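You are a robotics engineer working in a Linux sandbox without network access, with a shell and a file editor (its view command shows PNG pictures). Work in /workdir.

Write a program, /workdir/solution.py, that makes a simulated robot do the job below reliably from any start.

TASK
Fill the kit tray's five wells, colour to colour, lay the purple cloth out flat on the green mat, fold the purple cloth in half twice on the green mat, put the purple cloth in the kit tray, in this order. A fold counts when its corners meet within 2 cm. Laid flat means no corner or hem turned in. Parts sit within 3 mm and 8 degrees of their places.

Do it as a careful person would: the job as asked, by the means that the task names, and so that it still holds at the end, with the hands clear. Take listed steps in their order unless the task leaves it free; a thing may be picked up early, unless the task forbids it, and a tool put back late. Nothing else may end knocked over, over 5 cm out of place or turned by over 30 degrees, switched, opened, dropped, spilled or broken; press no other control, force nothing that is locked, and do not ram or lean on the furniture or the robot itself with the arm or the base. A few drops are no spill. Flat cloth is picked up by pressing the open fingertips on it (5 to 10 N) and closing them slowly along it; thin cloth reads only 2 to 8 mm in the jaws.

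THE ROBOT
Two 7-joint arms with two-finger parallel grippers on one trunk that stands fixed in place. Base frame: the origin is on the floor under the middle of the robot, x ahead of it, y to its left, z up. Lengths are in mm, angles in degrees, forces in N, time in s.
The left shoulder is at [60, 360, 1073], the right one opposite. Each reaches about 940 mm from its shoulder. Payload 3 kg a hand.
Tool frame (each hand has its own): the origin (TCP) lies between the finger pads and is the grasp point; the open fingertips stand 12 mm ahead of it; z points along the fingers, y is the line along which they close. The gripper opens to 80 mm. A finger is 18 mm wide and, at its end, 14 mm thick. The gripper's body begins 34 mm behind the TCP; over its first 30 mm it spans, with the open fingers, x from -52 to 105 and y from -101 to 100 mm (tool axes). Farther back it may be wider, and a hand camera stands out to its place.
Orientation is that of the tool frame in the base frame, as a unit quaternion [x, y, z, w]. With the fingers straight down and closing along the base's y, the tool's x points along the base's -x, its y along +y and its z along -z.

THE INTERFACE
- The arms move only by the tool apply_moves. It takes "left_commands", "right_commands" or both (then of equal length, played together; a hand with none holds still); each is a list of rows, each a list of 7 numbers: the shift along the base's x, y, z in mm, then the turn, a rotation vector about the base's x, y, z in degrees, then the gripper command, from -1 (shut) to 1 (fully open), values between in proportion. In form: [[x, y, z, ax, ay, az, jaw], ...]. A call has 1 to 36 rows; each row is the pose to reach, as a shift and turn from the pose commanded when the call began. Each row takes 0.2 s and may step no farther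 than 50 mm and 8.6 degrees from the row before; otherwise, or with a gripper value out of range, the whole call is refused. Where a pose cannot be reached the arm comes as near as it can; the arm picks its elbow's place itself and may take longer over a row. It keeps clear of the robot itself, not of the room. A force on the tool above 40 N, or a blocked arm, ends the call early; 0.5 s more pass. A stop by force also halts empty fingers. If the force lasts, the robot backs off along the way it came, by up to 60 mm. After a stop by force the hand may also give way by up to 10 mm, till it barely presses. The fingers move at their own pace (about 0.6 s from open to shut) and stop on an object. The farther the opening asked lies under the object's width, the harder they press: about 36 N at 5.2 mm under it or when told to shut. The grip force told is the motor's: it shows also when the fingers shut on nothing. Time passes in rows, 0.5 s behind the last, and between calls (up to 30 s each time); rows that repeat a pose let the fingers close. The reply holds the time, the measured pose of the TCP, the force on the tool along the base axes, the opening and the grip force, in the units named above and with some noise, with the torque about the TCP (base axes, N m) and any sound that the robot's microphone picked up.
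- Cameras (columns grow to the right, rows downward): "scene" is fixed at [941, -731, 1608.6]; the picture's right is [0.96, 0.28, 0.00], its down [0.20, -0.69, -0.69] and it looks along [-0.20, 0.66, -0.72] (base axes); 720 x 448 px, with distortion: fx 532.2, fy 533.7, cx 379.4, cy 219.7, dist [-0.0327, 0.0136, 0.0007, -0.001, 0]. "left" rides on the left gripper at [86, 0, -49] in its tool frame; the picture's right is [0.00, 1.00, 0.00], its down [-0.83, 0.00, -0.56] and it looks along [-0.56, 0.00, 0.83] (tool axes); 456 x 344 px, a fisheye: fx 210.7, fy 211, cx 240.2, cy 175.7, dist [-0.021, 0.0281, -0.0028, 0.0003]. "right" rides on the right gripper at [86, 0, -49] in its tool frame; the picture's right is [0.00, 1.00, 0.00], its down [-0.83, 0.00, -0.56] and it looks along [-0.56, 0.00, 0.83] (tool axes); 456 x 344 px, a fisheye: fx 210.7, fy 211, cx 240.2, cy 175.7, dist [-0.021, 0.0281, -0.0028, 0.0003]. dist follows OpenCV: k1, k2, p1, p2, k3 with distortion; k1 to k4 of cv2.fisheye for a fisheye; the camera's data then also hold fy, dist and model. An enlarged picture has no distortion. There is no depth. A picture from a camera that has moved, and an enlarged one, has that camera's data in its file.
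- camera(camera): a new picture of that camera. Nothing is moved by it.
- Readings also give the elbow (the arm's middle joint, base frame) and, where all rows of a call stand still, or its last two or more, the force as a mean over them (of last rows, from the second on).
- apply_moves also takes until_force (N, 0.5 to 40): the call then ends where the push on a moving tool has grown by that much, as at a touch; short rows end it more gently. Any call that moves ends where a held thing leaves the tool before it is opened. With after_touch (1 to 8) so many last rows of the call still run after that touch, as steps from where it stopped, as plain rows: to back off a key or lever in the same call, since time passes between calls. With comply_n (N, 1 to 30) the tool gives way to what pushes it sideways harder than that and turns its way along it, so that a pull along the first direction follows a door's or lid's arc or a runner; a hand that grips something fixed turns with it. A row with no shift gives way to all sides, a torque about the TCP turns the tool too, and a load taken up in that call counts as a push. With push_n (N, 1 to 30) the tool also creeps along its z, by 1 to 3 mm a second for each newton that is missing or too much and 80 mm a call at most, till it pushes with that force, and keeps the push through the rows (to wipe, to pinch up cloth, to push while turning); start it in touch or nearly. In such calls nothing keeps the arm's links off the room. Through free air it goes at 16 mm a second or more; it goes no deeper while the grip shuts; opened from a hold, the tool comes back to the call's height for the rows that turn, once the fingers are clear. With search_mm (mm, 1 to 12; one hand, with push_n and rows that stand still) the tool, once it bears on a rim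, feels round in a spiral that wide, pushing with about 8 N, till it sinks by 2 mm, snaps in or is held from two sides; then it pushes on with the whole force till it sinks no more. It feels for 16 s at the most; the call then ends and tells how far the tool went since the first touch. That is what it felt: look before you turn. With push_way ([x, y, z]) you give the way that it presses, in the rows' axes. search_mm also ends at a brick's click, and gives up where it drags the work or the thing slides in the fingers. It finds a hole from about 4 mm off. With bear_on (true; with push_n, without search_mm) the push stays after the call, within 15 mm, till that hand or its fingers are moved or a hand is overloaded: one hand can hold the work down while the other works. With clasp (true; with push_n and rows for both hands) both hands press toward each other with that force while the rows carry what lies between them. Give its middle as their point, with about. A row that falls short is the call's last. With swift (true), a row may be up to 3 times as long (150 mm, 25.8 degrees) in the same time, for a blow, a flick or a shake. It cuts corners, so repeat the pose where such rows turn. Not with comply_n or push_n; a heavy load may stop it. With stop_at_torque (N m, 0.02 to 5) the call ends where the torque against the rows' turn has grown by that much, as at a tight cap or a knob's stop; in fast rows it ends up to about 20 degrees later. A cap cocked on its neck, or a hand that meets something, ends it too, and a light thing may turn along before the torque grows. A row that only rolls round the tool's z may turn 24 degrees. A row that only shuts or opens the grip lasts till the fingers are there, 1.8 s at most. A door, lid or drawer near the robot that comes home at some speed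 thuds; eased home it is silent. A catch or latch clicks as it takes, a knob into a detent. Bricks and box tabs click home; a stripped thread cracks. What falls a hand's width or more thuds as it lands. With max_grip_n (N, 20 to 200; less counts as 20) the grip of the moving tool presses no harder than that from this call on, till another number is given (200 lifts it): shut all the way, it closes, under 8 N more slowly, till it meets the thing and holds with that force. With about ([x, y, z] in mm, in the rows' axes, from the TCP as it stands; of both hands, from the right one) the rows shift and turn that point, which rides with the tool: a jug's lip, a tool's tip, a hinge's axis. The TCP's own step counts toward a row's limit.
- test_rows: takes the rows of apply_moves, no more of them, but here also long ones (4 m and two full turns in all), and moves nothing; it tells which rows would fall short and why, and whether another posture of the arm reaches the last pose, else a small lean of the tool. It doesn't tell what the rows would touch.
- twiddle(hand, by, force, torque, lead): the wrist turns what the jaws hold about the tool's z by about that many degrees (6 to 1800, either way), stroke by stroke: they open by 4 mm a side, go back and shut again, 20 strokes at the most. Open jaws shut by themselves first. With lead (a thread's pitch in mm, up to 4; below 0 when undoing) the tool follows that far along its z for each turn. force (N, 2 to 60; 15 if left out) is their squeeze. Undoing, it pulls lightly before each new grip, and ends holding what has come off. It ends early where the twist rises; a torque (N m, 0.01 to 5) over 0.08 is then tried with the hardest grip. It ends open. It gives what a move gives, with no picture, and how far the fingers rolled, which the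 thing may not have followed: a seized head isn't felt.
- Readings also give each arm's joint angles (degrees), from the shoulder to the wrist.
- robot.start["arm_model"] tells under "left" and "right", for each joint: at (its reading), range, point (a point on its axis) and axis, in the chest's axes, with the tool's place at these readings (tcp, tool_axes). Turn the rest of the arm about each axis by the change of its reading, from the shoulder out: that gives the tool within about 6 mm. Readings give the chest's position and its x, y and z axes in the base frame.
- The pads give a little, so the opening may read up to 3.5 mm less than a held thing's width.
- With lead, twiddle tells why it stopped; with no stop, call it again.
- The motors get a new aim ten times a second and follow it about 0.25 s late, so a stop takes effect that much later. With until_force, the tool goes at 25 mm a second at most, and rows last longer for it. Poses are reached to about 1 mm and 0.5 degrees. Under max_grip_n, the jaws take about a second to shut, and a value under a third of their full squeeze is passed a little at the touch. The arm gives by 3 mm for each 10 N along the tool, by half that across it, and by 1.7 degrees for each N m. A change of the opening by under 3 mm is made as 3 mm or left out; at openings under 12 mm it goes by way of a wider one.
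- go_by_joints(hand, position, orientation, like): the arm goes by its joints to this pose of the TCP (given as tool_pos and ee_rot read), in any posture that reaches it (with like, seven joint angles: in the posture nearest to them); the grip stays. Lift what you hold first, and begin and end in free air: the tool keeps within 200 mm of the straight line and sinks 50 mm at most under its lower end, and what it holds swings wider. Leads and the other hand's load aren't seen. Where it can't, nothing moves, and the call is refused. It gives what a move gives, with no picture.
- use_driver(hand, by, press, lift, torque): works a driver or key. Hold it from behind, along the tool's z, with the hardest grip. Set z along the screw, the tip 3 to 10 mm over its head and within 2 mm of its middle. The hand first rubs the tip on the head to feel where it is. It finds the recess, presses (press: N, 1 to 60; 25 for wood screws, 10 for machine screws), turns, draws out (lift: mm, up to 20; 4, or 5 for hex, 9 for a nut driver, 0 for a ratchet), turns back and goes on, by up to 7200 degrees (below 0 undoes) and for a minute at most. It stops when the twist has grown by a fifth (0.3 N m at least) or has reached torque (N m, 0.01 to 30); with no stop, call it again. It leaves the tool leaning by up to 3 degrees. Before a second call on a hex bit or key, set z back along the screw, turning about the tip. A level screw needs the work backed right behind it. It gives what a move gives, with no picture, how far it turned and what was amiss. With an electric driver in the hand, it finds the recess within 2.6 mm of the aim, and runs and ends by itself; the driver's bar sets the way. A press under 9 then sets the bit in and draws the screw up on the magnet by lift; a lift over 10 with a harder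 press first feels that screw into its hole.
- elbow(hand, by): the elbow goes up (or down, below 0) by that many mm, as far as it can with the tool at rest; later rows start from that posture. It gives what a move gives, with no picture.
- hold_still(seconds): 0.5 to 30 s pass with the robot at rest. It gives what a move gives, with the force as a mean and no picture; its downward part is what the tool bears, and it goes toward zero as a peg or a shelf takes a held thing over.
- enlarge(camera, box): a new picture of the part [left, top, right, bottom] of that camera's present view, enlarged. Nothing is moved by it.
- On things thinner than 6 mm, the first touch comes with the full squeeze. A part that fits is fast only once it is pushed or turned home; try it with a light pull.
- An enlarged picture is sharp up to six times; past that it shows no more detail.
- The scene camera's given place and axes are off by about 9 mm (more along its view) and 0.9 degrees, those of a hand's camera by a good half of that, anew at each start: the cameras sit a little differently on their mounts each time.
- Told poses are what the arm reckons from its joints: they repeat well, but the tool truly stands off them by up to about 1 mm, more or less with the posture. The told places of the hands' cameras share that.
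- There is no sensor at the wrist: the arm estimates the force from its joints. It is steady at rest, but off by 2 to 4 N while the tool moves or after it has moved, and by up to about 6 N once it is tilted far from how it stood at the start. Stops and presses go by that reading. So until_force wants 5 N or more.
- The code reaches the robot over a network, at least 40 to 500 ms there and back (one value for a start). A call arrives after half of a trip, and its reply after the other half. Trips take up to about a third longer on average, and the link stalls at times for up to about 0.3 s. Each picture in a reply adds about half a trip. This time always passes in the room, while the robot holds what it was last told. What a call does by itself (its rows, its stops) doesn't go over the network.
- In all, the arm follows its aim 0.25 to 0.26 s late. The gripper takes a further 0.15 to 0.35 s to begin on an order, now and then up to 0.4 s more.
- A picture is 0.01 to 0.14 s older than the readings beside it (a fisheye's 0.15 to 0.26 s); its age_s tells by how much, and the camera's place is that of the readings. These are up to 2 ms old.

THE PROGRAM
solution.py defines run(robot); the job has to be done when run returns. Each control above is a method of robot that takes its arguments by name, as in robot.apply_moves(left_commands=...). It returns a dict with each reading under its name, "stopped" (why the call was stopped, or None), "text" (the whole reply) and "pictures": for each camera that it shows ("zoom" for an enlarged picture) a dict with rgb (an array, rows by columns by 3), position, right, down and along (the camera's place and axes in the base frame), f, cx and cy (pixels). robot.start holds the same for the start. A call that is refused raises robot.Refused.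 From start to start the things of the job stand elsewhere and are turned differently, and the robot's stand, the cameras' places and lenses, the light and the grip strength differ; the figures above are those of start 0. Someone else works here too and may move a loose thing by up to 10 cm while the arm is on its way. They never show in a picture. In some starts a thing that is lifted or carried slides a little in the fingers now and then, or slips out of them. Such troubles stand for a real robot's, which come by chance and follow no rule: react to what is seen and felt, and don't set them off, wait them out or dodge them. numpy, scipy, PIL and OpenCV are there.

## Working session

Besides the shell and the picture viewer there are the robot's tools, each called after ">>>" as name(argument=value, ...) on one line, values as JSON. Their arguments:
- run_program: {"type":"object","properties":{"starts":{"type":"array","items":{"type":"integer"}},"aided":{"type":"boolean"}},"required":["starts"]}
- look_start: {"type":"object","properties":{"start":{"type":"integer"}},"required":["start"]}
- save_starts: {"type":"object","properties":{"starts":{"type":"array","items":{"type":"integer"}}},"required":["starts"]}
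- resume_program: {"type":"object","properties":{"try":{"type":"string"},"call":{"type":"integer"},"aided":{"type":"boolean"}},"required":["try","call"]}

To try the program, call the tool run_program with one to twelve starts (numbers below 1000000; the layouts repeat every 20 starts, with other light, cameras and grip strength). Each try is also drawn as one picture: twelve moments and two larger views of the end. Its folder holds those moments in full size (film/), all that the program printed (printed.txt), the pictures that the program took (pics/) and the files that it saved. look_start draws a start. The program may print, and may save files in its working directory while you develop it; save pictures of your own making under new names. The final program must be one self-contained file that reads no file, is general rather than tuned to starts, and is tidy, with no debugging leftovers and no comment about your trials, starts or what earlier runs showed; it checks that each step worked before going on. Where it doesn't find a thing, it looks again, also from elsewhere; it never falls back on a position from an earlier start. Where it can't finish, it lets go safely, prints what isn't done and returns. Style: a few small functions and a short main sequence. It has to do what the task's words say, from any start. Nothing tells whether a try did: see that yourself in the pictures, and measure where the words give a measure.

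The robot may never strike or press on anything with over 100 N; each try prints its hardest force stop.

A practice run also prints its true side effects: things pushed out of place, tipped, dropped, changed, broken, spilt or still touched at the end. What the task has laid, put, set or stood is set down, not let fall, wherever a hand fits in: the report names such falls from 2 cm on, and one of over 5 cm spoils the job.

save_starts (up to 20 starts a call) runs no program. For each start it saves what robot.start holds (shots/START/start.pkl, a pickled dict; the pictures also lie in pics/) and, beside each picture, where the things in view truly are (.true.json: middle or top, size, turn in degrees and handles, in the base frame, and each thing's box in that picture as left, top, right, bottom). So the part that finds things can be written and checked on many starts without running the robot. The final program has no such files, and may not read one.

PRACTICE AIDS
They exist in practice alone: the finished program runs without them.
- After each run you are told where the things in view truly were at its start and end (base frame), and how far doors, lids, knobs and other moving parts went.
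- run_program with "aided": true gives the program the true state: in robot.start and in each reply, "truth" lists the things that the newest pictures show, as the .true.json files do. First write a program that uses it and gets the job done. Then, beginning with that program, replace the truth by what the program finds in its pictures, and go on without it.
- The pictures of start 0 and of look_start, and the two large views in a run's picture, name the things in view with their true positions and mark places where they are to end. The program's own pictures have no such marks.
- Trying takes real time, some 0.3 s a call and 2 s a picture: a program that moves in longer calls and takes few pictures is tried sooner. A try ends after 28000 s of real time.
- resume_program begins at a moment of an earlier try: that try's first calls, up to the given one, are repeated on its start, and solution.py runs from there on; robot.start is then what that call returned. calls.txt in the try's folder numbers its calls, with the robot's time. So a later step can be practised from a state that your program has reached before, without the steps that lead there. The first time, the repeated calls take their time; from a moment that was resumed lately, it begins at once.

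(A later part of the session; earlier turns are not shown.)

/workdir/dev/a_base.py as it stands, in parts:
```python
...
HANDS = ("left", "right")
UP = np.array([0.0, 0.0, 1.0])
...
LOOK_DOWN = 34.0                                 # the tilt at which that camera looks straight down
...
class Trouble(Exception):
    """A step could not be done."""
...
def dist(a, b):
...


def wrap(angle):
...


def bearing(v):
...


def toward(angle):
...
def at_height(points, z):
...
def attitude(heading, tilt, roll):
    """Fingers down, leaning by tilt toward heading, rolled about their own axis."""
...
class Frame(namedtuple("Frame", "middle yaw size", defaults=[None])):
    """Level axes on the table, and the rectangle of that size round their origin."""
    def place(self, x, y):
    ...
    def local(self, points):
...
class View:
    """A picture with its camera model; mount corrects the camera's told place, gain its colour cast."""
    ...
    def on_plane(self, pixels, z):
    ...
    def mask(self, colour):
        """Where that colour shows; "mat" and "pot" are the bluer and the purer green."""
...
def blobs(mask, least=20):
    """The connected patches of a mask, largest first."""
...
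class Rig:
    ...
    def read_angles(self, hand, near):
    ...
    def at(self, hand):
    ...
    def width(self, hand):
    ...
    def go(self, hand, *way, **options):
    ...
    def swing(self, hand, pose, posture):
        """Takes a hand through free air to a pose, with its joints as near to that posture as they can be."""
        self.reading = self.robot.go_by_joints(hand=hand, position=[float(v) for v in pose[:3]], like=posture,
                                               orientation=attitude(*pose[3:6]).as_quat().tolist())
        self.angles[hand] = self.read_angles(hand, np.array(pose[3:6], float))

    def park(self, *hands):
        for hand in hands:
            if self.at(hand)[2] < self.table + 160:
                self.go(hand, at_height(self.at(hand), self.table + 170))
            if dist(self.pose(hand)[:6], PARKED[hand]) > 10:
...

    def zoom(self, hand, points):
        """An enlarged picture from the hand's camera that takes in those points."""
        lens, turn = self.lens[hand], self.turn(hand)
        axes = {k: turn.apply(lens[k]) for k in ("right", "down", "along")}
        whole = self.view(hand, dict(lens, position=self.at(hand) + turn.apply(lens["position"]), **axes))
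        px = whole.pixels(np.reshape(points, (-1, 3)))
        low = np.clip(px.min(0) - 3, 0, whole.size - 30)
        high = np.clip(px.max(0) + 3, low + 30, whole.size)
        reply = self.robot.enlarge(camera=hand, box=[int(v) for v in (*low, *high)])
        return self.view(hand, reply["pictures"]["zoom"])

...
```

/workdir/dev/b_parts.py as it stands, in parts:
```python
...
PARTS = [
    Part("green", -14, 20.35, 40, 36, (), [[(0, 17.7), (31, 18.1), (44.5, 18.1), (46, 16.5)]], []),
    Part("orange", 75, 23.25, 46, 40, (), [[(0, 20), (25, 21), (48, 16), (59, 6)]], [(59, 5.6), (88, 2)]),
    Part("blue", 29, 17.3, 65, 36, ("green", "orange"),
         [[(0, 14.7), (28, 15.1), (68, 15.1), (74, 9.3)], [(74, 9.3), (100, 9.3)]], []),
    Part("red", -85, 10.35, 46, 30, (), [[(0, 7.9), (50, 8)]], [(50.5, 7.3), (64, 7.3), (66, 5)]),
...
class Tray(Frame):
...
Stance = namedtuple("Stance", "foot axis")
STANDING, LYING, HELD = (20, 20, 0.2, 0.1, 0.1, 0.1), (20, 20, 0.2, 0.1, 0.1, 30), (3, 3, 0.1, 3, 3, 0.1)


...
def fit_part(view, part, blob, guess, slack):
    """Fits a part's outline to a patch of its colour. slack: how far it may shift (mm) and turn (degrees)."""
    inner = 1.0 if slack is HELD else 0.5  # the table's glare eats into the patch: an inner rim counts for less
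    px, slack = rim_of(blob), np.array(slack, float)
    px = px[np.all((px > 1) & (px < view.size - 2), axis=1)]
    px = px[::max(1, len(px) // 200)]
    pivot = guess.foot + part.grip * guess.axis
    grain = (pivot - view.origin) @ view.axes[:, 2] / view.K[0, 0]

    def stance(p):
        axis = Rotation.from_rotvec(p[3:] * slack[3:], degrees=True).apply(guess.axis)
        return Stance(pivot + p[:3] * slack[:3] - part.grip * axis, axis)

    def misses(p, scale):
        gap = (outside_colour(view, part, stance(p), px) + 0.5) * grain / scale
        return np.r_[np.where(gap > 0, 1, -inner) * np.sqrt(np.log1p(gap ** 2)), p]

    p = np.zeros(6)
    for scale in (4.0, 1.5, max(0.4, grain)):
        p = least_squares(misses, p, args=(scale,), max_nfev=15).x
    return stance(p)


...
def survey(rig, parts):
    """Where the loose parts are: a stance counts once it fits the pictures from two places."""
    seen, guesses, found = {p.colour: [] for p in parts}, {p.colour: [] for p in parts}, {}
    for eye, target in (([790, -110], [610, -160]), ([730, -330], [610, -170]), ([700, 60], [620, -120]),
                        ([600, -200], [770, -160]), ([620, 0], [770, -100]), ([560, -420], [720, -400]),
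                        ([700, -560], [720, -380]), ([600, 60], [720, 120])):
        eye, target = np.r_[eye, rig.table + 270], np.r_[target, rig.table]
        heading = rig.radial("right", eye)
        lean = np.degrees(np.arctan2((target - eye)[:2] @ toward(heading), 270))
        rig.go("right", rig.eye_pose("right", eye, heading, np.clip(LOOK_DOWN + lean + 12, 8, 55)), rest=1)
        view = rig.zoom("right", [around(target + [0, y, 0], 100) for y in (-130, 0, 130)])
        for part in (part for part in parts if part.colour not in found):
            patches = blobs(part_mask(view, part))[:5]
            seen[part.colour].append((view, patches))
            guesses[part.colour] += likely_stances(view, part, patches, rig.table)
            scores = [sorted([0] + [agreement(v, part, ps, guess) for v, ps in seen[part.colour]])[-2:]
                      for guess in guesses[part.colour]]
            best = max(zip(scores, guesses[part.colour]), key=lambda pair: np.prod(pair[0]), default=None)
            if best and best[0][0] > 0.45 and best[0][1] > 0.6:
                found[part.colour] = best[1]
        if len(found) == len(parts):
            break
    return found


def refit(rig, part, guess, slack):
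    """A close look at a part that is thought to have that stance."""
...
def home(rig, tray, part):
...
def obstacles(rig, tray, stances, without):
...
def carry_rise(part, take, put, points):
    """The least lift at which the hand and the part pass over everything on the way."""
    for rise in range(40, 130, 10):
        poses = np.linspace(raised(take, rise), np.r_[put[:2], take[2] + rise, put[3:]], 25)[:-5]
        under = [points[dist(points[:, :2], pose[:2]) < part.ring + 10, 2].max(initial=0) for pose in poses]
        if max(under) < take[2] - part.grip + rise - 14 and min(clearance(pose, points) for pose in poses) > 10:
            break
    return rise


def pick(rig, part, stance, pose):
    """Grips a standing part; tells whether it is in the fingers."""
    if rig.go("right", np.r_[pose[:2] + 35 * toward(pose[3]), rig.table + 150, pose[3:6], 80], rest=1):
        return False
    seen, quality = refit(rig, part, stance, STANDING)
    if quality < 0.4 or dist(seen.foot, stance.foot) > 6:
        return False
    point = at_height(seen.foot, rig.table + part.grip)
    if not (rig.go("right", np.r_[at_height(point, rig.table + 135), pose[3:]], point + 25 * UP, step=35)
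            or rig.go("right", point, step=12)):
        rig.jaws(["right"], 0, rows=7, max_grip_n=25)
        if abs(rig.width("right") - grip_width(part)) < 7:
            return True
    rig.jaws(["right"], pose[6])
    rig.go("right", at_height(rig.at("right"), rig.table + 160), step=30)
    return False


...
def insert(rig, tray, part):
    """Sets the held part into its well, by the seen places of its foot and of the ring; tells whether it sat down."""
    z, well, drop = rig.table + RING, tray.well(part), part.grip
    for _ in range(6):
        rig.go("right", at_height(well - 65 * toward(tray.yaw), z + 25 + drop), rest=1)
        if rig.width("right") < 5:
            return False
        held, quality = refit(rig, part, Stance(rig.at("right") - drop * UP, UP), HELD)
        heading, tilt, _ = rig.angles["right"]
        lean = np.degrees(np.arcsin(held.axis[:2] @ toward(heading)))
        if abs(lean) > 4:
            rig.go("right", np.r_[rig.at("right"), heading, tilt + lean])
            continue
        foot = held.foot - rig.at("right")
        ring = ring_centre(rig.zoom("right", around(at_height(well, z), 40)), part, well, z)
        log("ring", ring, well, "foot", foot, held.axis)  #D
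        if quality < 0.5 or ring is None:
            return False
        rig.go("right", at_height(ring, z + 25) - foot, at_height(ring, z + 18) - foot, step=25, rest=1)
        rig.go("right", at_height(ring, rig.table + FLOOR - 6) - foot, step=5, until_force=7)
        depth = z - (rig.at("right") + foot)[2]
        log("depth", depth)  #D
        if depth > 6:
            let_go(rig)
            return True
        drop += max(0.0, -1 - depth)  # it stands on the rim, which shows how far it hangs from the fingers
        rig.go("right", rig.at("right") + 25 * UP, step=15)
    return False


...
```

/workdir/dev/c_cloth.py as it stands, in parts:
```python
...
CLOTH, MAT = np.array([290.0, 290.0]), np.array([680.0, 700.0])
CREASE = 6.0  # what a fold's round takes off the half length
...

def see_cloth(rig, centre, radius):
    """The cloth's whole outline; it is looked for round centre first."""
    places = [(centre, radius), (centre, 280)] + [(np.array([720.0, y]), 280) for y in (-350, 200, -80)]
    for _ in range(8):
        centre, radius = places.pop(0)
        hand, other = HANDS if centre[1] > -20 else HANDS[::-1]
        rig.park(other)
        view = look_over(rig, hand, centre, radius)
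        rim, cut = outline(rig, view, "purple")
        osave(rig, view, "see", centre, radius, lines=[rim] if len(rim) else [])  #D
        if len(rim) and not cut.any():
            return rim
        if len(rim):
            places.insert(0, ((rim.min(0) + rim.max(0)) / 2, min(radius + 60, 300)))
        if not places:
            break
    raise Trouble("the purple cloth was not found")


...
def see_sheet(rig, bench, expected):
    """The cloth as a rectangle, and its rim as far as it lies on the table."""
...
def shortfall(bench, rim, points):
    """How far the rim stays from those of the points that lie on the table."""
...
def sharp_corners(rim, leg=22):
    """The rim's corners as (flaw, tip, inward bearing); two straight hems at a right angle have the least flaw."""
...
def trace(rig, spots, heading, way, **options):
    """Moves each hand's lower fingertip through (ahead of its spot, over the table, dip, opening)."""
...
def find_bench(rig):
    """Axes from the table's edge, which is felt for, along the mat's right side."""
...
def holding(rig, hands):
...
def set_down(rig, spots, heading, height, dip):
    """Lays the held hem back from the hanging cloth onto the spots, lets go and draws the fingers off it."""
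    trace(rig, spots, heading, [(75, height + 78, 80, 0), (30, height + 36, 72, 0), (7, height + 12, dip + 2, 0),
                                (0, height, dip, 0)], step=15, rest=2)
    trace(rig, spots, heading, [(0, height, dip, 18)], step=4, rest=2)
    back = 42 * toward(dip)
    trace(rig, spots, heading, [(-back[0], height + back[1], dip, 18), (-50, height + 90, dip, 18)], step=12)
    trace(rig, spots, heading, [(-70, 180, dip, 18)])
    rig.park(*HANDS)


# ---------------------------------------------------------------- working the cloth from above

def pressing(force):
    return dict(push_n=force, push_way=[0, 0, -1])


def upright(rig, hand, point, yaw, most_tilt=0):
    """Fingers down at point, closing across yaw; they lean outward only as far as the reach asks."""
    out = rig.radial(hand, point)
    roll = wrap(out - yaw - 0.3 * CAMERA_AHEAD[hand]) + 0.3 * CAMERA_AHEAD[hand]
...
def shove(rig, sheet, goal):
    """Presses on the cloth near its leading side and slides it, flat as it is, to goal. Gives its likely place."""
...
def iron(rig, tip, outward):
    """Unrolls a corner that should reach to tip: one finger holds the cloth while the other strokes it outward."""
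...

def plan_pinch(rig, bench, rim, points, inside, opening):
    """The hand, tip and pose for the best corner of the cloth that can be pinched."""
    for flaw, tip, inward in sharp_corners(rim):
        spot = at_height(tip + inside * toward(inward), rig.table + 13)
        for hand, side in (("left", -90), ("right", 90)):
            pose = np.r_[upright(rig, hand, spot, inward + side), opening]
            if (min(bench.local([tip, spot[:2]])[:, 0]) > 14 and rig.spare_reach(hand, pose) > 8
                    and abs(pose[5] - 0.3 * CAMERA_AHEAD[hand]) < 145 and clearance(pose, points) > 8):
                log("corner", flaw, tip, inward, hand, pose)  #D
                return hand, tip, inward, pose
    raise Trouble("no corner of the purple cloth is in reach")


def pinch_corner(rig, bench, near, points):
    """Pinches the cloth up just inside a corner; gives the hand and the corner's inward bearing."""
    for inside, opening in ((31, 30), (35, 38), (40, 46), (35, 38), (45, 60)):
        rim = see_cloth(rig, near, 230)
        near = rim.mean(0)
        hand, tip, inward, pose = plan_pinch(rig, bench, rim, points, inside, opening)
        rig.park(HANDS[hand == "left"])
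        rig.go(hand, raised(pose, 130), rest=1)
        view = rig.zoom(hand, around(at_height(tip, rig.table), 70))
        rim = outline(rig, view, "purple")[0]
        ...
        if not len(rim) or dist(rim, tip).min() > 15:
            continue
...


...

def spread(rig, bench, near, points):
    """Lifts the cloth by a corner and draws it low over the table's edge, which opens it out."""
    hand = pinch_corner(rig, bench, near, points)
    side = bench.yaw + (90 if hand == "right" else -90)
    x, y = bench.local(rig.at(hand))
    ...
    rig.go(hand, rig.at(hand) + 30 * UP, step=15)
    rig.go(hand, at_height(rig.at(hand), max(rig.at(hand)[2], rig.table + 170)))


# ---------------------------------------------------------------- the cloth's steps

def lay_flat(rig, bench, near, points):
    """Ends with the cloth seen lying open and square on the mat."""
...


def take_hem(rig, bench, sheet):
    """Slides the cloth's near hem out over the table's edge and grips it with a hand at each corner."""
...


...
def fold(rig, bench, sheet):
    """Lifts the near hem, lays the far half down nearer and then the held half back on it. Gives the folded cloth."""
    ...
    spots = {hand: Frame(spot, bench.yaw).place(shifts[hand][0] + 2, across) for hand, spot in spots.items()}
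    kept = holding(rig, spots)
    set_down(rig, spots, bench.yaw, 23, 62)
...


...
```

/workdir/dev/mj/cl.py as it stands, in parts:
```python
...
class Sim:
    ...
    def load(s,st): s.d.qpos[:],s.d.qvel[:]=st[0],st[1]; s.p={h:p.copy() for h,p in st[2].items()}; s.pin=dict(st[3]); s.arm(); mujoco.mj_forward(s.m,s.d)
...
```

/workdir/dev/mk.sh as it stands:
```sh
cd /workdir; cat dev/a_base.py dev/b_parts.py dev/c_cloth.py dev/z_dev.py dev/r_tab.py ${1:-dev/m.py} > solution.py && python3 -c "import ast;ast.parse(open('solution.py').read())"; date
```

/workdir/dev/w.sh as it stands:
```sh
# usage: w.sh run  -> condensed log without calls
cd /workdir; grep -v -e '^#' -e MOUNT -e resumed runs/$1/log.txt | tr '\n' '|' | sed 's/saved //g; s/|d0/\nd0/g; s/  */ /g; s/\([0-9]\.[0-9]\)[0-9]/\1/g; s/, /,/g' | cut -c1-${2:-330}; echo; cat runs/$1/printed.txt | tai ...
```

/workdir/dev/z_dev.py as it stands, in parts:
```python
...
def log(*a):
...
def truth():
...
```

```bash
cd /workdir && ls runs | tail -30 | tr '\n' ' '; for r in runs/05[0-2]*; do echo "== $r"; sh dev/w.sh $(basename $r) 260 | head -60; done | cut -c1-260 | head -130
```

```text
027_start0 028_start0 029_start0 030_start0 031_start0 032_start0 033_start0 034_start0 035_start0 036_start0 037_start0 038_start0 039_start0 040_start0 041_start0 042_start0 043_start0 044_start0 045_start0 046_start0 047_start0 048_start0 049_start16 049_start2 049_start3 049_start4 050_start3 051_start16 052_start3 053_start3 == runs/050_start3
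mat Frame(middle=array([895.3,360.2]),yaw=np.float64(-0.4204568156861726),size=array([680.,700.])) [552.8 12.7]|edge -22.9 [529.8 12.8] True stopped in row 12 (right hand): the force on the tool changed by as much as was asked; the commanded pose now lies on t
d001_see|corner 3.6 [ 694.8 -275.7] -22.8 right [ 723.3 -287.8 753.9 6.2 0. -60.9 30. ]
d002_corner|refined [ 691.1 -273.9] -23.3|spread None
d003_see|sheet [581.7 213.2] 15.6 [290. 275.0] [[479,41],[758,119],[684,384],[405,306]]|flat? 20.3 [ 0. 9.1 12.9 0. ] [0. 9.1 0. 0. ]|TRUTH [[520,52,736],[521,320,649],[641,363,741],[732,164,752]] 759.0 0.7
d004_see|corner 10.2 [744.6 115.6] 126.9 left [725.9 140.4 753.9 -18.2 0. -55.2 30. ]
d005_corner|refined [750.1 121.4] 126.2|spread None
d006_see|sheet [616.4 204.2] 42.9 [280.0 278.3] [[608,6],[813,197],[624,401],[419,210]]|flat? 3.3 [2.7 0.8 2.6 0. ] [0. 0.8 0. 0. ]|TRUTH [[626,408,741],[520,216,620],[613,8,741],[817,204,741]] 750.0 0.8
d007_see|sheet [700.5 205.4] 3.2 [287.7 283.4] [[564,55],[852,72],[836,355],[548,338]]|flat? 6.1 [11.1 1.2 3.4 2.9] [0. 1.2 0. 0. ]|TRUTH [[839,361,741],[546,344,749],[576,54,741],[856,76,741]] 749.0 0.9
d008_see|sheet [706.5 209.8] 1.2 [286.4 285.9] [[566,63],[852,69],[846,355],[560,349]]|flat? 5.4 [9.8 2.8 4.3 1.6] [0. 2.8 0. 0. ]|TRUTH [[852,360,741],[557,355,750],[577,62,741],[857,76,741]] 750.0 0.9
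d009_see|sheet [654.8 215.2] 0.7 [286.4 282.9] [[513,71],[799,75],[796,358],[509,354]]
d010_see|sheet [650.5 212.9] 0.5 [286.4 284.3] [[508,69],[795,72],[792,356],[505,353]]
d011_shut
d012_shut
d013_laid|laid left [575.3 364.4] [505.8 354.4] [523.6 333.3] [69.4 10.4]
d014_laid|laid right [563.7 82.5] [508.8 68.4] [526.4 86.3] [54.8 14.4]
d015_see|sheet [636.0 220.1] -2.2 [143.2 294.6] [[558,75],[701,70],[713,364],[570,370]]|folded True [5.9 8.6] [ 9.3 12.9] [0.0 1.6 1.2 1.0] 2.8
d016_see|sheet [706.9 145.8] -1.8 [294.7 143.1] [[557,78],[851,69],[856,212],[561,222]]
d017_see|sheet [654.5 146.4 ] -0.6 [294.6 142.2] [[506,76],[801,73],[802,215],[508,219]]
d018_shut
d019_laid|laid right [588.6 69.6] [506.4 76.4] [526.8 147.8] [82.2 -6.1]
d020_see|sheet [652.8 143.5] 1.6 [151.4 146.4] [[579,68],[730,72],[726,218],[575,214]]|folded True [10.1 3.2] [14.1 7.3] [6.0 0.7 5.1 2.7] 6.0
d021_see|sheet [659.0 119.2] -45.4 [151.0 147. ] [[553,121],[659,13],[764,116],[658,224]]
d022_see|sheet [603.7 120.3] -44.8 [149.7 148.4] [[498,120],[604,14],[709,120],[603,225]]
d023_shut
d024_see|sheet [ 741.2 -119.8] 0.3 [160.0 139.0] [[661,-189],[821,-188],[820,-49],[660,-50]]|stowed [-120.0 -80.5] [46.1 71.0]|

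== runs/051_start16
mat Frame(middle=array([893.9,369.9]),yaw=np.float64(0.0920453672632652),size=array([680.,700.])) [554.3 19.5]|edge -24.3 [530.0 19.5] True stopped in row 12 (right hand): the force on the tool changed by as much as was asked; the commanded pose now lies on th
d001_see|corner 3.7 [ 691.7 -275.2] -22.3 right [ 720.4 -287.0 752.7 6.3 0. -61.3 30. ]
d002_corner|refined [ 691.9 -274.2] -24.1|spread None
d003_see|sheet [586.2 227.5] 14.8 [290. 275.4] [[481,57],[761,131],[691,397],[410,323]]|flat? 17.5 [ 0. 9.8 32.2 0. ] [ 0. 9.8 32.2 0. ]|TRUTH [[522,65,738],[524,336,654],[618,350,741],[732,174,749]] 757.0 0.6
d004_see|corner 9.2 [745.7 125.8] 125.7 left [727.6 151. 752.7 -17.3 0. -53.0 30. ]
d005_corner|refined [750.3 129.5 ] 125.7|spread None
d006_see|sheet [622.9 211.4] 41.3 [275.7 282.7] [[612,14],[819,196],[633,408],[426,226]]|flat? 8.5 [4.4 0.2 4.3 0. ] [0. 0. 0. 0.]|TRUTH [[632,410,742],[523,217,627],[615,14,741],[832,206,741]] 752.0 0.8
d007_see|sheet [699.7 208.8 ] 8.4 [284.1 284.6] [[580,47],[861,88],[819,370],[538,328]]|flat? 14.1 [5.2 0.3 6.5 0. ] [0. 0. 0. 0.]|TRUTH [[816,373,742],[528,329,748],[583,46,741],[867,87,741]] 752.0 0.9
d008_see|corner 3.5 [585.0 49.4] 55.6 left [602.5 75.0 752.7 -27.7 0. 6.6 30. ]
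d009_corner|refined [583.4 47.2] 54.4
d010_see|corner 4.9 [584.1 46.3] 54.0 left [604.6 74.7 752.7 -27.6 0. 8.2 38. ]
d011_corner|refined [582.0 45.2] 53.5
d012_see|corner 5.4 [582.7 49.0] 52.8 left [606.8 80.9 752.7 -27.0 0. 10.0 46. ]
d013_corner|refined [581.9 46.4 ] 52.6
d014_see|corner 5.9 [580.8 48.8] 51.3 left [602.6 76.2 752.7 -27.6 0. 11.0 38. ]
d015_corner|refined [581.1 45.8] 52.6
d016_see|corner 5.1 [581.4 47.1] 51.9 left [609.2 82.6 752.7 -26.7 0. 11.2 60. ]
d017_corner|refined [579.6 45.3] 51.0|spread None
d018_see|sheet [685.3 325.7] 4.3 [242.8 290. ] [[575,171],[817,190],[795,479],[553,461]]|flat? 174.1 [ 16.1 12.1 207.0 137.3] [ 16.1 12.1 207.0 137.3]|TRUTH [[494,156,714],[591,310,762],[764,230,751],[580,206,743]] 778.0 0.4
d019_see|corner 3.7 [597.3 331.2 ] -67.8 left [609.0 302.4 752.7 -5.9 0. 151.9 30. ]
d020_corner|refined [593.6 332.7] -64.5|spread None
d021_see|sheet [661.1 197.1] -25.4 [258.1 184.3] [[504,169],[738,58],[817,224],[584,335]]|flat? 24.5 [ 0. 6.8 5.7 45.8 ] [ 0. 0. 5.7 45.8 ]|TRUTH [[736,59,741],[519,165,752],[514,288,742],[746,239,741]] 778.0 0.5|

the purple cloth does not lie flat
== runs/052_start3
BENCH [529.8,12.8,-0.4]
d001_see|sheet [627.6 217.5] -1.2 [148.0 295.6 ] [[550,71],[698,68],[704,363],[556,366]]|TRUTH [[555,363,741],[573,369,750],[567,75,744],[558,79,749]] 756.0 0.5 gaps [21,11,284,294,288,290]|spacing 40 {'left': array([471.8 ,202.1,900.3]),'right': array([470.4,
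d002_touch|TRUTH [[555,363,741],[573,369,750],[567,75,744],[558,79,749]] 756.0 0.5 gaps [21,11,284,294,288,290]|spacing 86 {'left': array([471.8 ,202.5,900.9]),'right': array([471.1,132.8,901.4])} [ 0.6 69.7 -0.5] None
d003_touch|TRUTH [[555,363,741],[573,369,750],[567,75,744],[558,79,749]] 756.0 0.5 gaps [21,11,284,294,288,290]
d004_see|sheet [552.4 218.8] -1.0 [295.6 294.6] [[402,74],[697,68],[702,363],[407,368]]
d005_see|sheet [713.3 179.4] -0.0 [295.1 295.4] [[565,31],[860,31],[861,326],[565,327]]
d006_see
d007_see|sheet [710.4 179.0] -0.2 [295.6 294.1] [[562,32],[857,31],[858,325],[563,326]]
d008_see
d009_see|sheet [710.9 179.2] -0.2 [295.6 294.3] [[562,32],[858,31],[859,325],[563,326]]
d010_see
d011_see|sheet [710.5 178.9 ] -0.2 [295.6 294.2] [[562,32],[857,31],[858,325],[563,326]]
d012_see
d013_see|sheet [710.7 179.0] -0.2 [295.6 294.2] [[562,32],[857,31],[859,325],[563,326]]|

  File "solution.py", line 1027, in take_hem
    sheet = bring(rig, bench, sheet, goal, 5)
  File "solution.py", line 910, in bring
    raise Trouble("the purple cloth would not slide into place")
<run_path>.Trouble: the purple cloth would not slide into place
```

```bash
cd /workdir && cp -r dev /tmp/dev_backup_1 && grep -h -e refit -e depth -e rise runs/049_start*/log.txt | sed 's/  */ /g' | awk '{printf "%s | ", $0} NR%3==0 {print ""}' | cut -c1-200 | head -50
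```

```text
refit green [ 1.7 -0.76 0.25] [-0. -0. 1.] 0.9 | rise 80 | refit green [ 0.69 -0.19 0.25] [-0.01 0.01 1. ] 0.96 | 
depth 17.28 | refit orange [-0.18 0.02 0.56] [-0. -0. 1.] 0.97 | rise 60 | 
refit orange [0.83 0.21 0.19] [-0. -0.01 1. ] 0.91 | depth 16.54 | refit blue [ 2.38 -2.08 -0.04] [0. 0. 1.] 0.92 | 
rise 40 | refit blue [ 0.26 0.45 -0.02] [0.01 0.01 1. ] 0.98 | depth 16.46 | 
refit red [ 3.03 -1.86 -0.02] [ 0. -0. 1.] 0.54 | rise 40 | refit red [1.09 0.4 0.05] [-0.01 -0. 1. ] 0.92 | 
depth 16.88 | refit yellow [ 0.78 -1.54 0.06] [-0. 0. 1.] 0.94 | rise 40 | 
refit yellow [-0.3 -0.08 0.01] [0.01 0. 1. ] 0.94 | depth 16.72 | refit green [-0.07 0.37 0.3 ] [ 0. -0. 1.] 0.85 | 
rise 80 | refit green [-0.38 -0.55 0. ] [0.01 0.01 1. ] 0.98 | depth 17.15 | 
refit orange [-0.21 0.04 0.52] [-0. -0. 1.] 0.98 | rise 60 | refit orange [-0.03 -0.61 -0.13] [-0.01 0. 1. ] 0.95 | 
depth 16.38 | refit blue [ 1.59 -1.05 -0.12] [ 0. -0. 1.] 0.89 | rise 50 | 
refit blue [ 0.35 -0.47 -0.13] [0.01 0.01 1. ] 0.97 | depth 17.48 | refit red [ 1.42 0.09 -0.04] [ 0. -0. 1.] 0.57 | 
rise 50 | refit red [ 0.64 -0.32 0.01] [-0.01 -0.01 1. ] 0.93 | depth 16.14 | 
refit yellow [0.98 0.27 0.05] [-0. -0. 1.] 0.94 | rise 40 | refit yellow [0.36 0.21 0. ] [-0. -0.02 1. ] 0.94 | 
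depth 16.35 | refit green [0.22 0.61 0.23] [ 0. -0. 1.] 0.8 | rise 80 | 
refit green [ 0.83 -0.16 -0.07] [0.01 0.01 1. ] 0.97 | depth 17.34 | refit orange [0.93 0.27 0.5 ] [-0. -0. 1.] 0.98 | 
rise 60 | refit orange [-0.54 0.5 0.12] [-0.02 -0. 1. ] 0.97 | depth 17.55 | 
refit blue [ 2.49 -0.68 -0.19] [ 0. -0. 1.] 0.91 | rise 40 | refit blue [-0.08 -0.31 -0.35] [0.02 0.02 1. ] 0.97 | 
depth 17.12 | refit red [ 1.44 1.93 -0.05] [ 0. -0. 1.] 0.58 | rise 50 | 
refit red [ 1.56 0.7 -0.03] [-0. -0. 1.] 0.89 | depth 15.9 | refit yellow [0.03 1.9 0.07] [-0. -0. 1.] 0.93 | 
rise 40 | refit yellow [ 0.93 0.45 -0.01] [-0.01 -0.01 1. ] 0.93 | depth 16.08 | 
refit green [-0.73 0.18 0.34] [ 0. -0. 1.] 0.96 | rise 80 | refit green [ 1.78 0.3 -0.03] [ 0.01 -0. 1. ] 0.95 | 
depth 16.87 | refit orange [0.49 0.59 0.44] [-0. -0. 1.] 0.97 | rise 60 | 
refit orange [-0.47 -0.06 0.08] [-0.01 -0. 1. ] 0.97 | depth 16.46 | refit blue [ 0.01 0.14 -0.07] [0. 0. 1.] 0.94 | 
rise 40 | refit blue [ 0.73 1.23 -0.24] [0.02 0.01 1. ] 0.95 | depth 15.28 | 
refit red [ 2.32 -3.24 -0.04] [ 0. -0. 1.] 0.63 | rise 50 | refit red [1.13 1.01 0.02] [-0.01 -0.01 1. ] 0.92 | 
depth 16.92 | refit yellow [0.31 1.12 0.07] [-0. -0. 1.] 0.93 | rise 40 | 
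refit yellow [-7.69 -4.66 0.53] [0.11 0.06 0.99] 0.88 | refit yellow [-2.37 2.19 0.04] [ 0.04 -0.03 1. ] 0.88 | depth 2.79 | 
refit yellow [-2.26 3.07 0.04] [ 0.03 -0.04 1. ] 0.88 | depth 2.69 | refit yellow [-1.65 3.67 0.07] [ 0.03 -0.05 1. ] 0.88 | 
depth 2.76 | refit yellow [-1.15 4.27 0.07] [ 0.02 -0.06 1. ] 0.88 | depth 2.76 | 
refit yellow [-1.69 5.65 0.17] [ 0.02 -0.07 1. ] 0.87 | depth 2.76 | refit yellow [-0.4 1.03 0.06] [-0. -0. 1.] 0.93 | 
rise 50 | refit yellow [1.05 0.55 0.01] [-0.01 -0. 1. ] 0.94 | depth 17.42 | 
```

```bash
cd /workdir && python3 - <<'EOF'
import re
def sub(path, old, new):
    s = open(path).read()
    assert s.count(old) == 1, (path, old, s.count(old))
    open(path, 'w').write(s.replace(old, new))

A, B, C = 'dev/a_base.py', 'dev/b_parts.py', 'dev/c_cloth.py'
sub(A, '''        self.reading = self.robot.go_by_joints(hand=hand, position=[float(v) for v in pose[:3]], like=posture,
                                               orientation=attitude(*pose[3:6]).as_quat().tolist())
        self.angles[hand] = self.read_angles(hand, np.array(pose[3:6], float))
''', '''        try:
            self.reading = self.robot.go_by_joints(hand=hand, position=[float(v) for v in pose[:3]], like=posture,
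                                                   orientation=attitude(*pose[3:6]).as_quat().tolist())
            self.angles[hand] = self.read_angles(hand, np.array(pose[3:6], float))
        except self.robot.Refused:
            log("swing refused")  #D
            self.go(hand, pose[:6])
''')
sub(A, '''    def zoom(self, hand, points):''', '''    def overview(self):
        return View(self.robot.camera(camera="scene")["pictures"]["scene"], np.zeros(6), np.ones(3))

    def zoom(self, hand, points):''')

sub(B, '''STANDING, LYING, HELD = (20, 20, 0.2, 0.1, 0.1, 0.1), (20, 20, 0.2, 0.1, 0.1, 30), (3, 3, 0.1, 3, 3, 0.1)
''', '''STANDING, LYING = (20, 20, 0.2, 0.1, 0.1, 0.1), (20, 20, 0.2, 0.1, 0.1, 30)
HELD, SLIPPING = (3, 3, 0.1, 3, 3, 0.1), (3, 3, 10, 3, 3, 0.1)
''')
sub(B, '''    inner = 1.0 if slack is HELD else 0.5  # the table's glare eats into the patch: an inner rim counts for less
''', '''    inner = 0.5 if slack in (STANDING, LYING) else 1.0  # the table's glare eats into a patch
''')
sub(B, "np.clip(LOOK_DOWN + lean + 12, 8, 55)", "LOOK_DOWN + 0.6 * lean")
sub(B, "best[0][0] > 0.45 and best[0][1] > 0.6", "best[0][0] > 0.38 and best[0][1] > 0.5")
sub(B, '''                found[part.colour] = best[1]
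''', '''                found[part.colour] = best[1]
                log("found", part.colour, best[1].foot, best[1].axis, np.array(best[0]))  #D
''')
sub(B, "take[2] - part.grip + rise - 14", "take[2] - part.grip + rise - 22")
sub(B, "if quality < 0.4 or dist(seen.foot, stance.foot) > 6:", "if quality < 0.3 or dist(seen.foot, stance.foot) > 7:")
sub(B, '''    for _ in range(6):
        rig.go("right", at_height(well - 65 * toward(tray.yaw), z + 25 + drop), rest=1)
        if rig.width("right") < 5:
            return False
        held, quality''', '''    for _ in range(5):
        rig.go("right", at_height(well - 65 * toward(tray.yaw), z + 25 + drop), rest=1)
        if rig.width("right") < 5:
            return False
        hangs = rig.at("right")[2] - refit(rig, part, Stance(rig.at("right") - drop * UP, UP), SLIPPING)[0].foot[2]
        drop = hangs if abs(hangs - drop) > 5 else drop
        held, quality''')

sub(C, '''def see_cloth(rig, centre, radius):
    """The cloth's whole outline; it is looked for round centre first."""
    places = [(centre, radius), (centre, 280)] + [(np.array([720.0, y]), 280) for y in (-350, 200, -80)]
''', '''def spot_cloth(rig):
    """Roughly where the scene camera sees the cloth; the middle of the robot's reach where it does not."""
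    rig.park(*HANDS)
    view = rig.overview()
    patches = blobs(view.mask("purple"), 100)
    return view.on_plane(np.argwhere(patches[0]).mean(0)[::-1], rig.table)[0, :2] if patches else np.array([700.0, 0])


def see_cloth(rig, centre, radius):
    """The cloth's whole outline; it is looked for round centre first."""
    places = [(centre, radius), (centre, 280)] + [(np.array([720.0, y]), 280) for y in (-350, 200, -80)]
''')
sub(C, '''    trace(rig, spots, heading, [(-back[0], height + back[1], dip, 18), (-50, height + 90, dip, 18)], step=12)
    trace(rig, spots, heading, [(-70, 180, dip, 18)])
    rig.park(*HANDS)
''', '''    trace(rig, spots, heading, [(-back[0], height + back[1], dip, 18), (-50, height + 90, dip, 18)], step=12)


def pat(rig, spots, heading):
    """Presses down the hem that the fingers have left standing up."""
    trace(rig, spots, heading, [(15, 70, 88, 0), (8, 30, 88, 0)], step=25)
    trace(rig, spots, heading, [(-10, 4, 88, 0)], step=4, until_force=9)
    trace(rig, spots, heading, [(-10, 40, 88, 0)], step=15)


def withdraw(rig, spots, heading):
    trace(rig, spots, heading, [(-70, 180, 64, 18)])
    rig.park(*HANDS)
''')
sub(C, '''def plan_pinch(rig, bench, rim, points, inside, opening):
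    """The hand, tip and pose for the best corner of the cloth that can be pinched."""
    for flaw, tip, inward in sharp_corners(rim):
''', '''def plan_pinch(rig, bench, corners, points, inside, opening):
    """The hand, tip, inward bearing and pose for the first of those corners that can be pinched."""
    for flaw, tip, inward in corners:
''')
sub(C, '''def pinch_corner(rig, bench, near, points):
    """Pinches the cloth up just inside a corner; gives the hand and the corner's inward bearing."""
    for inside, opening in ((31, 30), (35, 38), (40, 46), (35, 38), (45, 60)):
        rim = see_cloth(rig, near, 230)
        near = rim.mean(0)
        hand, tip, inward, pose = plan_pinch(rig, bench, rim, points, inside, opening)
''', '''def pinch_corner(rig, bench, near, points, lead):
    """Pinches the cloth up just inside a corner, at lead if there is one there; tells which hand has it."""
    penalties = [] if lead is None else [(lead, -12)]
    for inside, opening in ((31, 30), (35, 38), (31, 30), (35, 38), (40, 46), (35, 38), (45, 60)):
        rim = see_cloth(rig, near, 230)
        near = rim.mean(0)
        corners = sorted(sharp_corners(rim), key=lambda c: c[0] + sum(p for at, p in penalties if dist(at, c[1]) < 60))
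        hand, tip, inward, pose = plan_pinch(rig, bench, corners, points, inside, opening)
        penalties.append((tip, 3))
''')
sub(C, '''def spread(rig, bench, near, points):
    """Lifts the cloth by a corner and draws it low over the table's edge, which opens it out."""
    hand = pinch_corner(rig, bench, near, points)
''', '''def spread(rig, bench, near, points, lead):
    """Lifts the cloth by a corner and draws it low over the table's edge to open it out. Gives where it let go."""
    hand = pinch_corner(rig, bench, near, points, lead)
''')
sub(C, '''    rig.go(hand, at_height(rig.at(hand), max(rig.at(hand)[2], rig.table + 170)))
''', '''    rig.go(hand, at_height(rig.at(hand), max(rig.at(hand)[2], rig.table + 170)))
    return rig.at(hand)[:2]
''')
s = open(C).read()
i, j = s.index('def lay_flat'), s.index('def take_hem')
s = s[:i] + '''def unevenness(bench, sheet, rim):
    """How far the cloth's hems, and each of its corners, fall short of its rectangle."""
    border, corners = sheet.border(), sheet.corners()
    curls = shortfall(bench, rim, corners)
    for flaw, tip, _ in sharp_corners(rim):
        curls[(dist(corners, tip) < 18) & (flaw < 6.5)] = 0
    hems = shortfall(bench, rim, border[dist(border[:, None], corners).min(1) > 75]).max()
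    log("flat?", hems, shortfall(bench, rim, corners), curls, cv2.contourArea(np.float32(rim)) / CLOTH.prod()); truth()  #D
    return max(hems, np.max(CLOTH - sheet.size) - 4), curls


def lay_flat(rig, bench, points):
    """Ends with the cloth seen lying open and square on the mat."""
    goal, near, lead = Frame(bench.place(185, 200), bench.yaw, CLOTH), spot_cloth(rig), None
    for strokes in (0, 2, 2, 3):
        lead = spread(rig, bench, near, points, lead)
        sheet = goal._replace(middle=bench.place(120, 200))
        for _ in range(7):
            sheet, rim = see_sheet(rig, bench, goal._replace(middle=sheet.middle))
            near, corners = rim.mean(0), sheet.corners()
            hems, curls = unevenness(bench, sheet, rim)
            if hems > 20 or (curls.max() > 7 and not strokes):
                break
            if curls.max() > 7:
                iron(rig, corners[curls.argmax()], bearing(corners[curls.argmax()] - sheet.middle))
                strokes -= 1
            elif bench.local(corners)[:, 0].min() < 22 or dist(corners, goal.corners()).max() > 30:
                before, sheet = sheet, shove(rig, sheet, goal)
                lead = sheet.place(*before.local(lead))
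            else:
                return sheet
    raise Trouble("the purple cloth does not lie flat")


''' + s[j:]
i = s.index('    kept = holding(rig, spots)')
s = s[:i] + '''    log("kept", holding(rig, spots))  #D
    set_down(rig, spots, bench.yaw, 23, 62)
    truth()  #D
    pat(rig, spots, bench.yaw)
    withdraw(rig, spots, bench.yaw)
    size = np.array([sheet.size[0] / 2 - CREASE, sheet.size[1]])
    folded, rim = see_sheet(rig, bench, Frame(np.mean(list(spots.values()), 0) + 50 * toward(bench.yaw), bench.yaw, size))
    excess, gaps = np.ptp(folded.local(rim), axis=0) - size, shortfall(bench, rim, folded.corners())
    log("folded", folded.size - size, excess, gaps, shortfall(bench, rim, folded.border()).max()); truth()  #D
    if np.any(abs(excess - 10) > [14, 20]) or gaps.max() > 20:
        raise Trouble("the corners of the purple cloth's fold do not meet")
    return folded


def stow(rig, bench, tray, packet):
    """Carries the folded cloth by the side where its hems meet and lays it in the tray's compartment."""
    packet, spots = take_hem(rig, bench, packet)
    trace(rig, spots, bench.yaw, [(-2, 30, 50, 0), (0, 70, 72, 0), (5, 130, 84, 0), (25, 220, 86, 0)], step=25, rest=2)
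    goal = Frame(tray.place(-31, 0), wrap(4 * tray.yaw) / 4, packet.size)
    spots = {hand: goal.place(*packet.local(spot) + [10, 0]) for hand, spot in spots.items()}
    trace(rig, spots, goal.yaw, [(75, 220, 86, 0), (105, 165, 82, 0)], step=25, rest=2)
    trace(rig, spots, goal.yaw, [(102, 130, 80, 0)], step=12)
    set_down(rig, spots, goal.yaw, 27, 64)
    withdraw(rig, spots, goal.yaw)
    rim = see_sheet(rig, bench, goal)[1]
    log("stowed", tray.local(rim).min(0), tray.local(rim).max(0)); truth()  #D
    if np.any(abs(tray.local(rim) - [-31, 0]) > [105, 112]) or np.any(np.ptp(goal.local(rim), axis=0) > goal.size + 40):
        raise Trouble("the purple cloth does not lie folded in the tray")


def pack_cloth(rig, tray):
    """Lays the cloth flat, folds it twice and stows it; where a step goes wrong, it starts afresh."""
    bench = find_bench(rig)
    points = obstacles(rig, tray, {part.colour: home(rig, tray, part) for part in PARTS}, None)
    for retries in (2, 1, 0):
        try:
            strip = fold(rig, bench, lay_flat(rig, bench, points))
            packet = fold(rig, bench, Frame(strip.middle, strip.yaw - 90, strip.size[::-1]))
            return stow(rig, bench, tray, packet)
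        except Trouble as e:
            log("TROUBLE", e)  #D
            raise  #D
            if not retries:
                raise
'''
open(C, 'w').write(s)
EOF
sh dev/mk.sh
python3 - <<'EOF'
import pickle, numpy as np, cv2
src = ''.join(open(f'/workdir/dev/{f}.py').read() for f in ('a_base','b_parts','c_cloth'))
exec(src)
for s in range(20):
    st = pickle.load(open(f'/workdir/shots/{s}/start.pkl','rb'))
    v = View(st['pictures']['scene'], np.zeros(6), np.ones(3))
    p = blobs(v.mask('purple'), 100)
    print(s, [int(b.sum()) for b in p], v.on_plane(np.argwhere(p[0]).mean(0)[::-1], 740)[0,:2].round() if p else None, end=' | ')
EOF
```

```text
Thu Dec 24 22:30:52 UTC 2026
0 [7654] [ 805. -321.] | 1 [6707] [ 816. -308.] | 2 [1273] [ 786. -357.] | 3 [4822] [ 811. -341.] | 4 [927] [ 816. -282.] | 5 [5730] [ 796. -356.] | 6 [7728] [ 804. -339.] | 7 [875] [ 791. -350.] | 8 [8256] [ 791. -325.] | 9 [875] [ 812. -319.] | 10 [9312] [ 814. -340.] | 11 [8082] [ 805. -344.] | 12 [7061] [ 796. -338.] | 13 [919] [ 798. -340.] | 14 [8341] [ 805. -351.] | 15 [6977] [ 788. -337.] | 16 [893] [ 771. -326.] | 17 [7013] [ 804. -319.] | 18 [2446] [ 787. -344.] | 19 [1044] [ 795. -381.] | 
```

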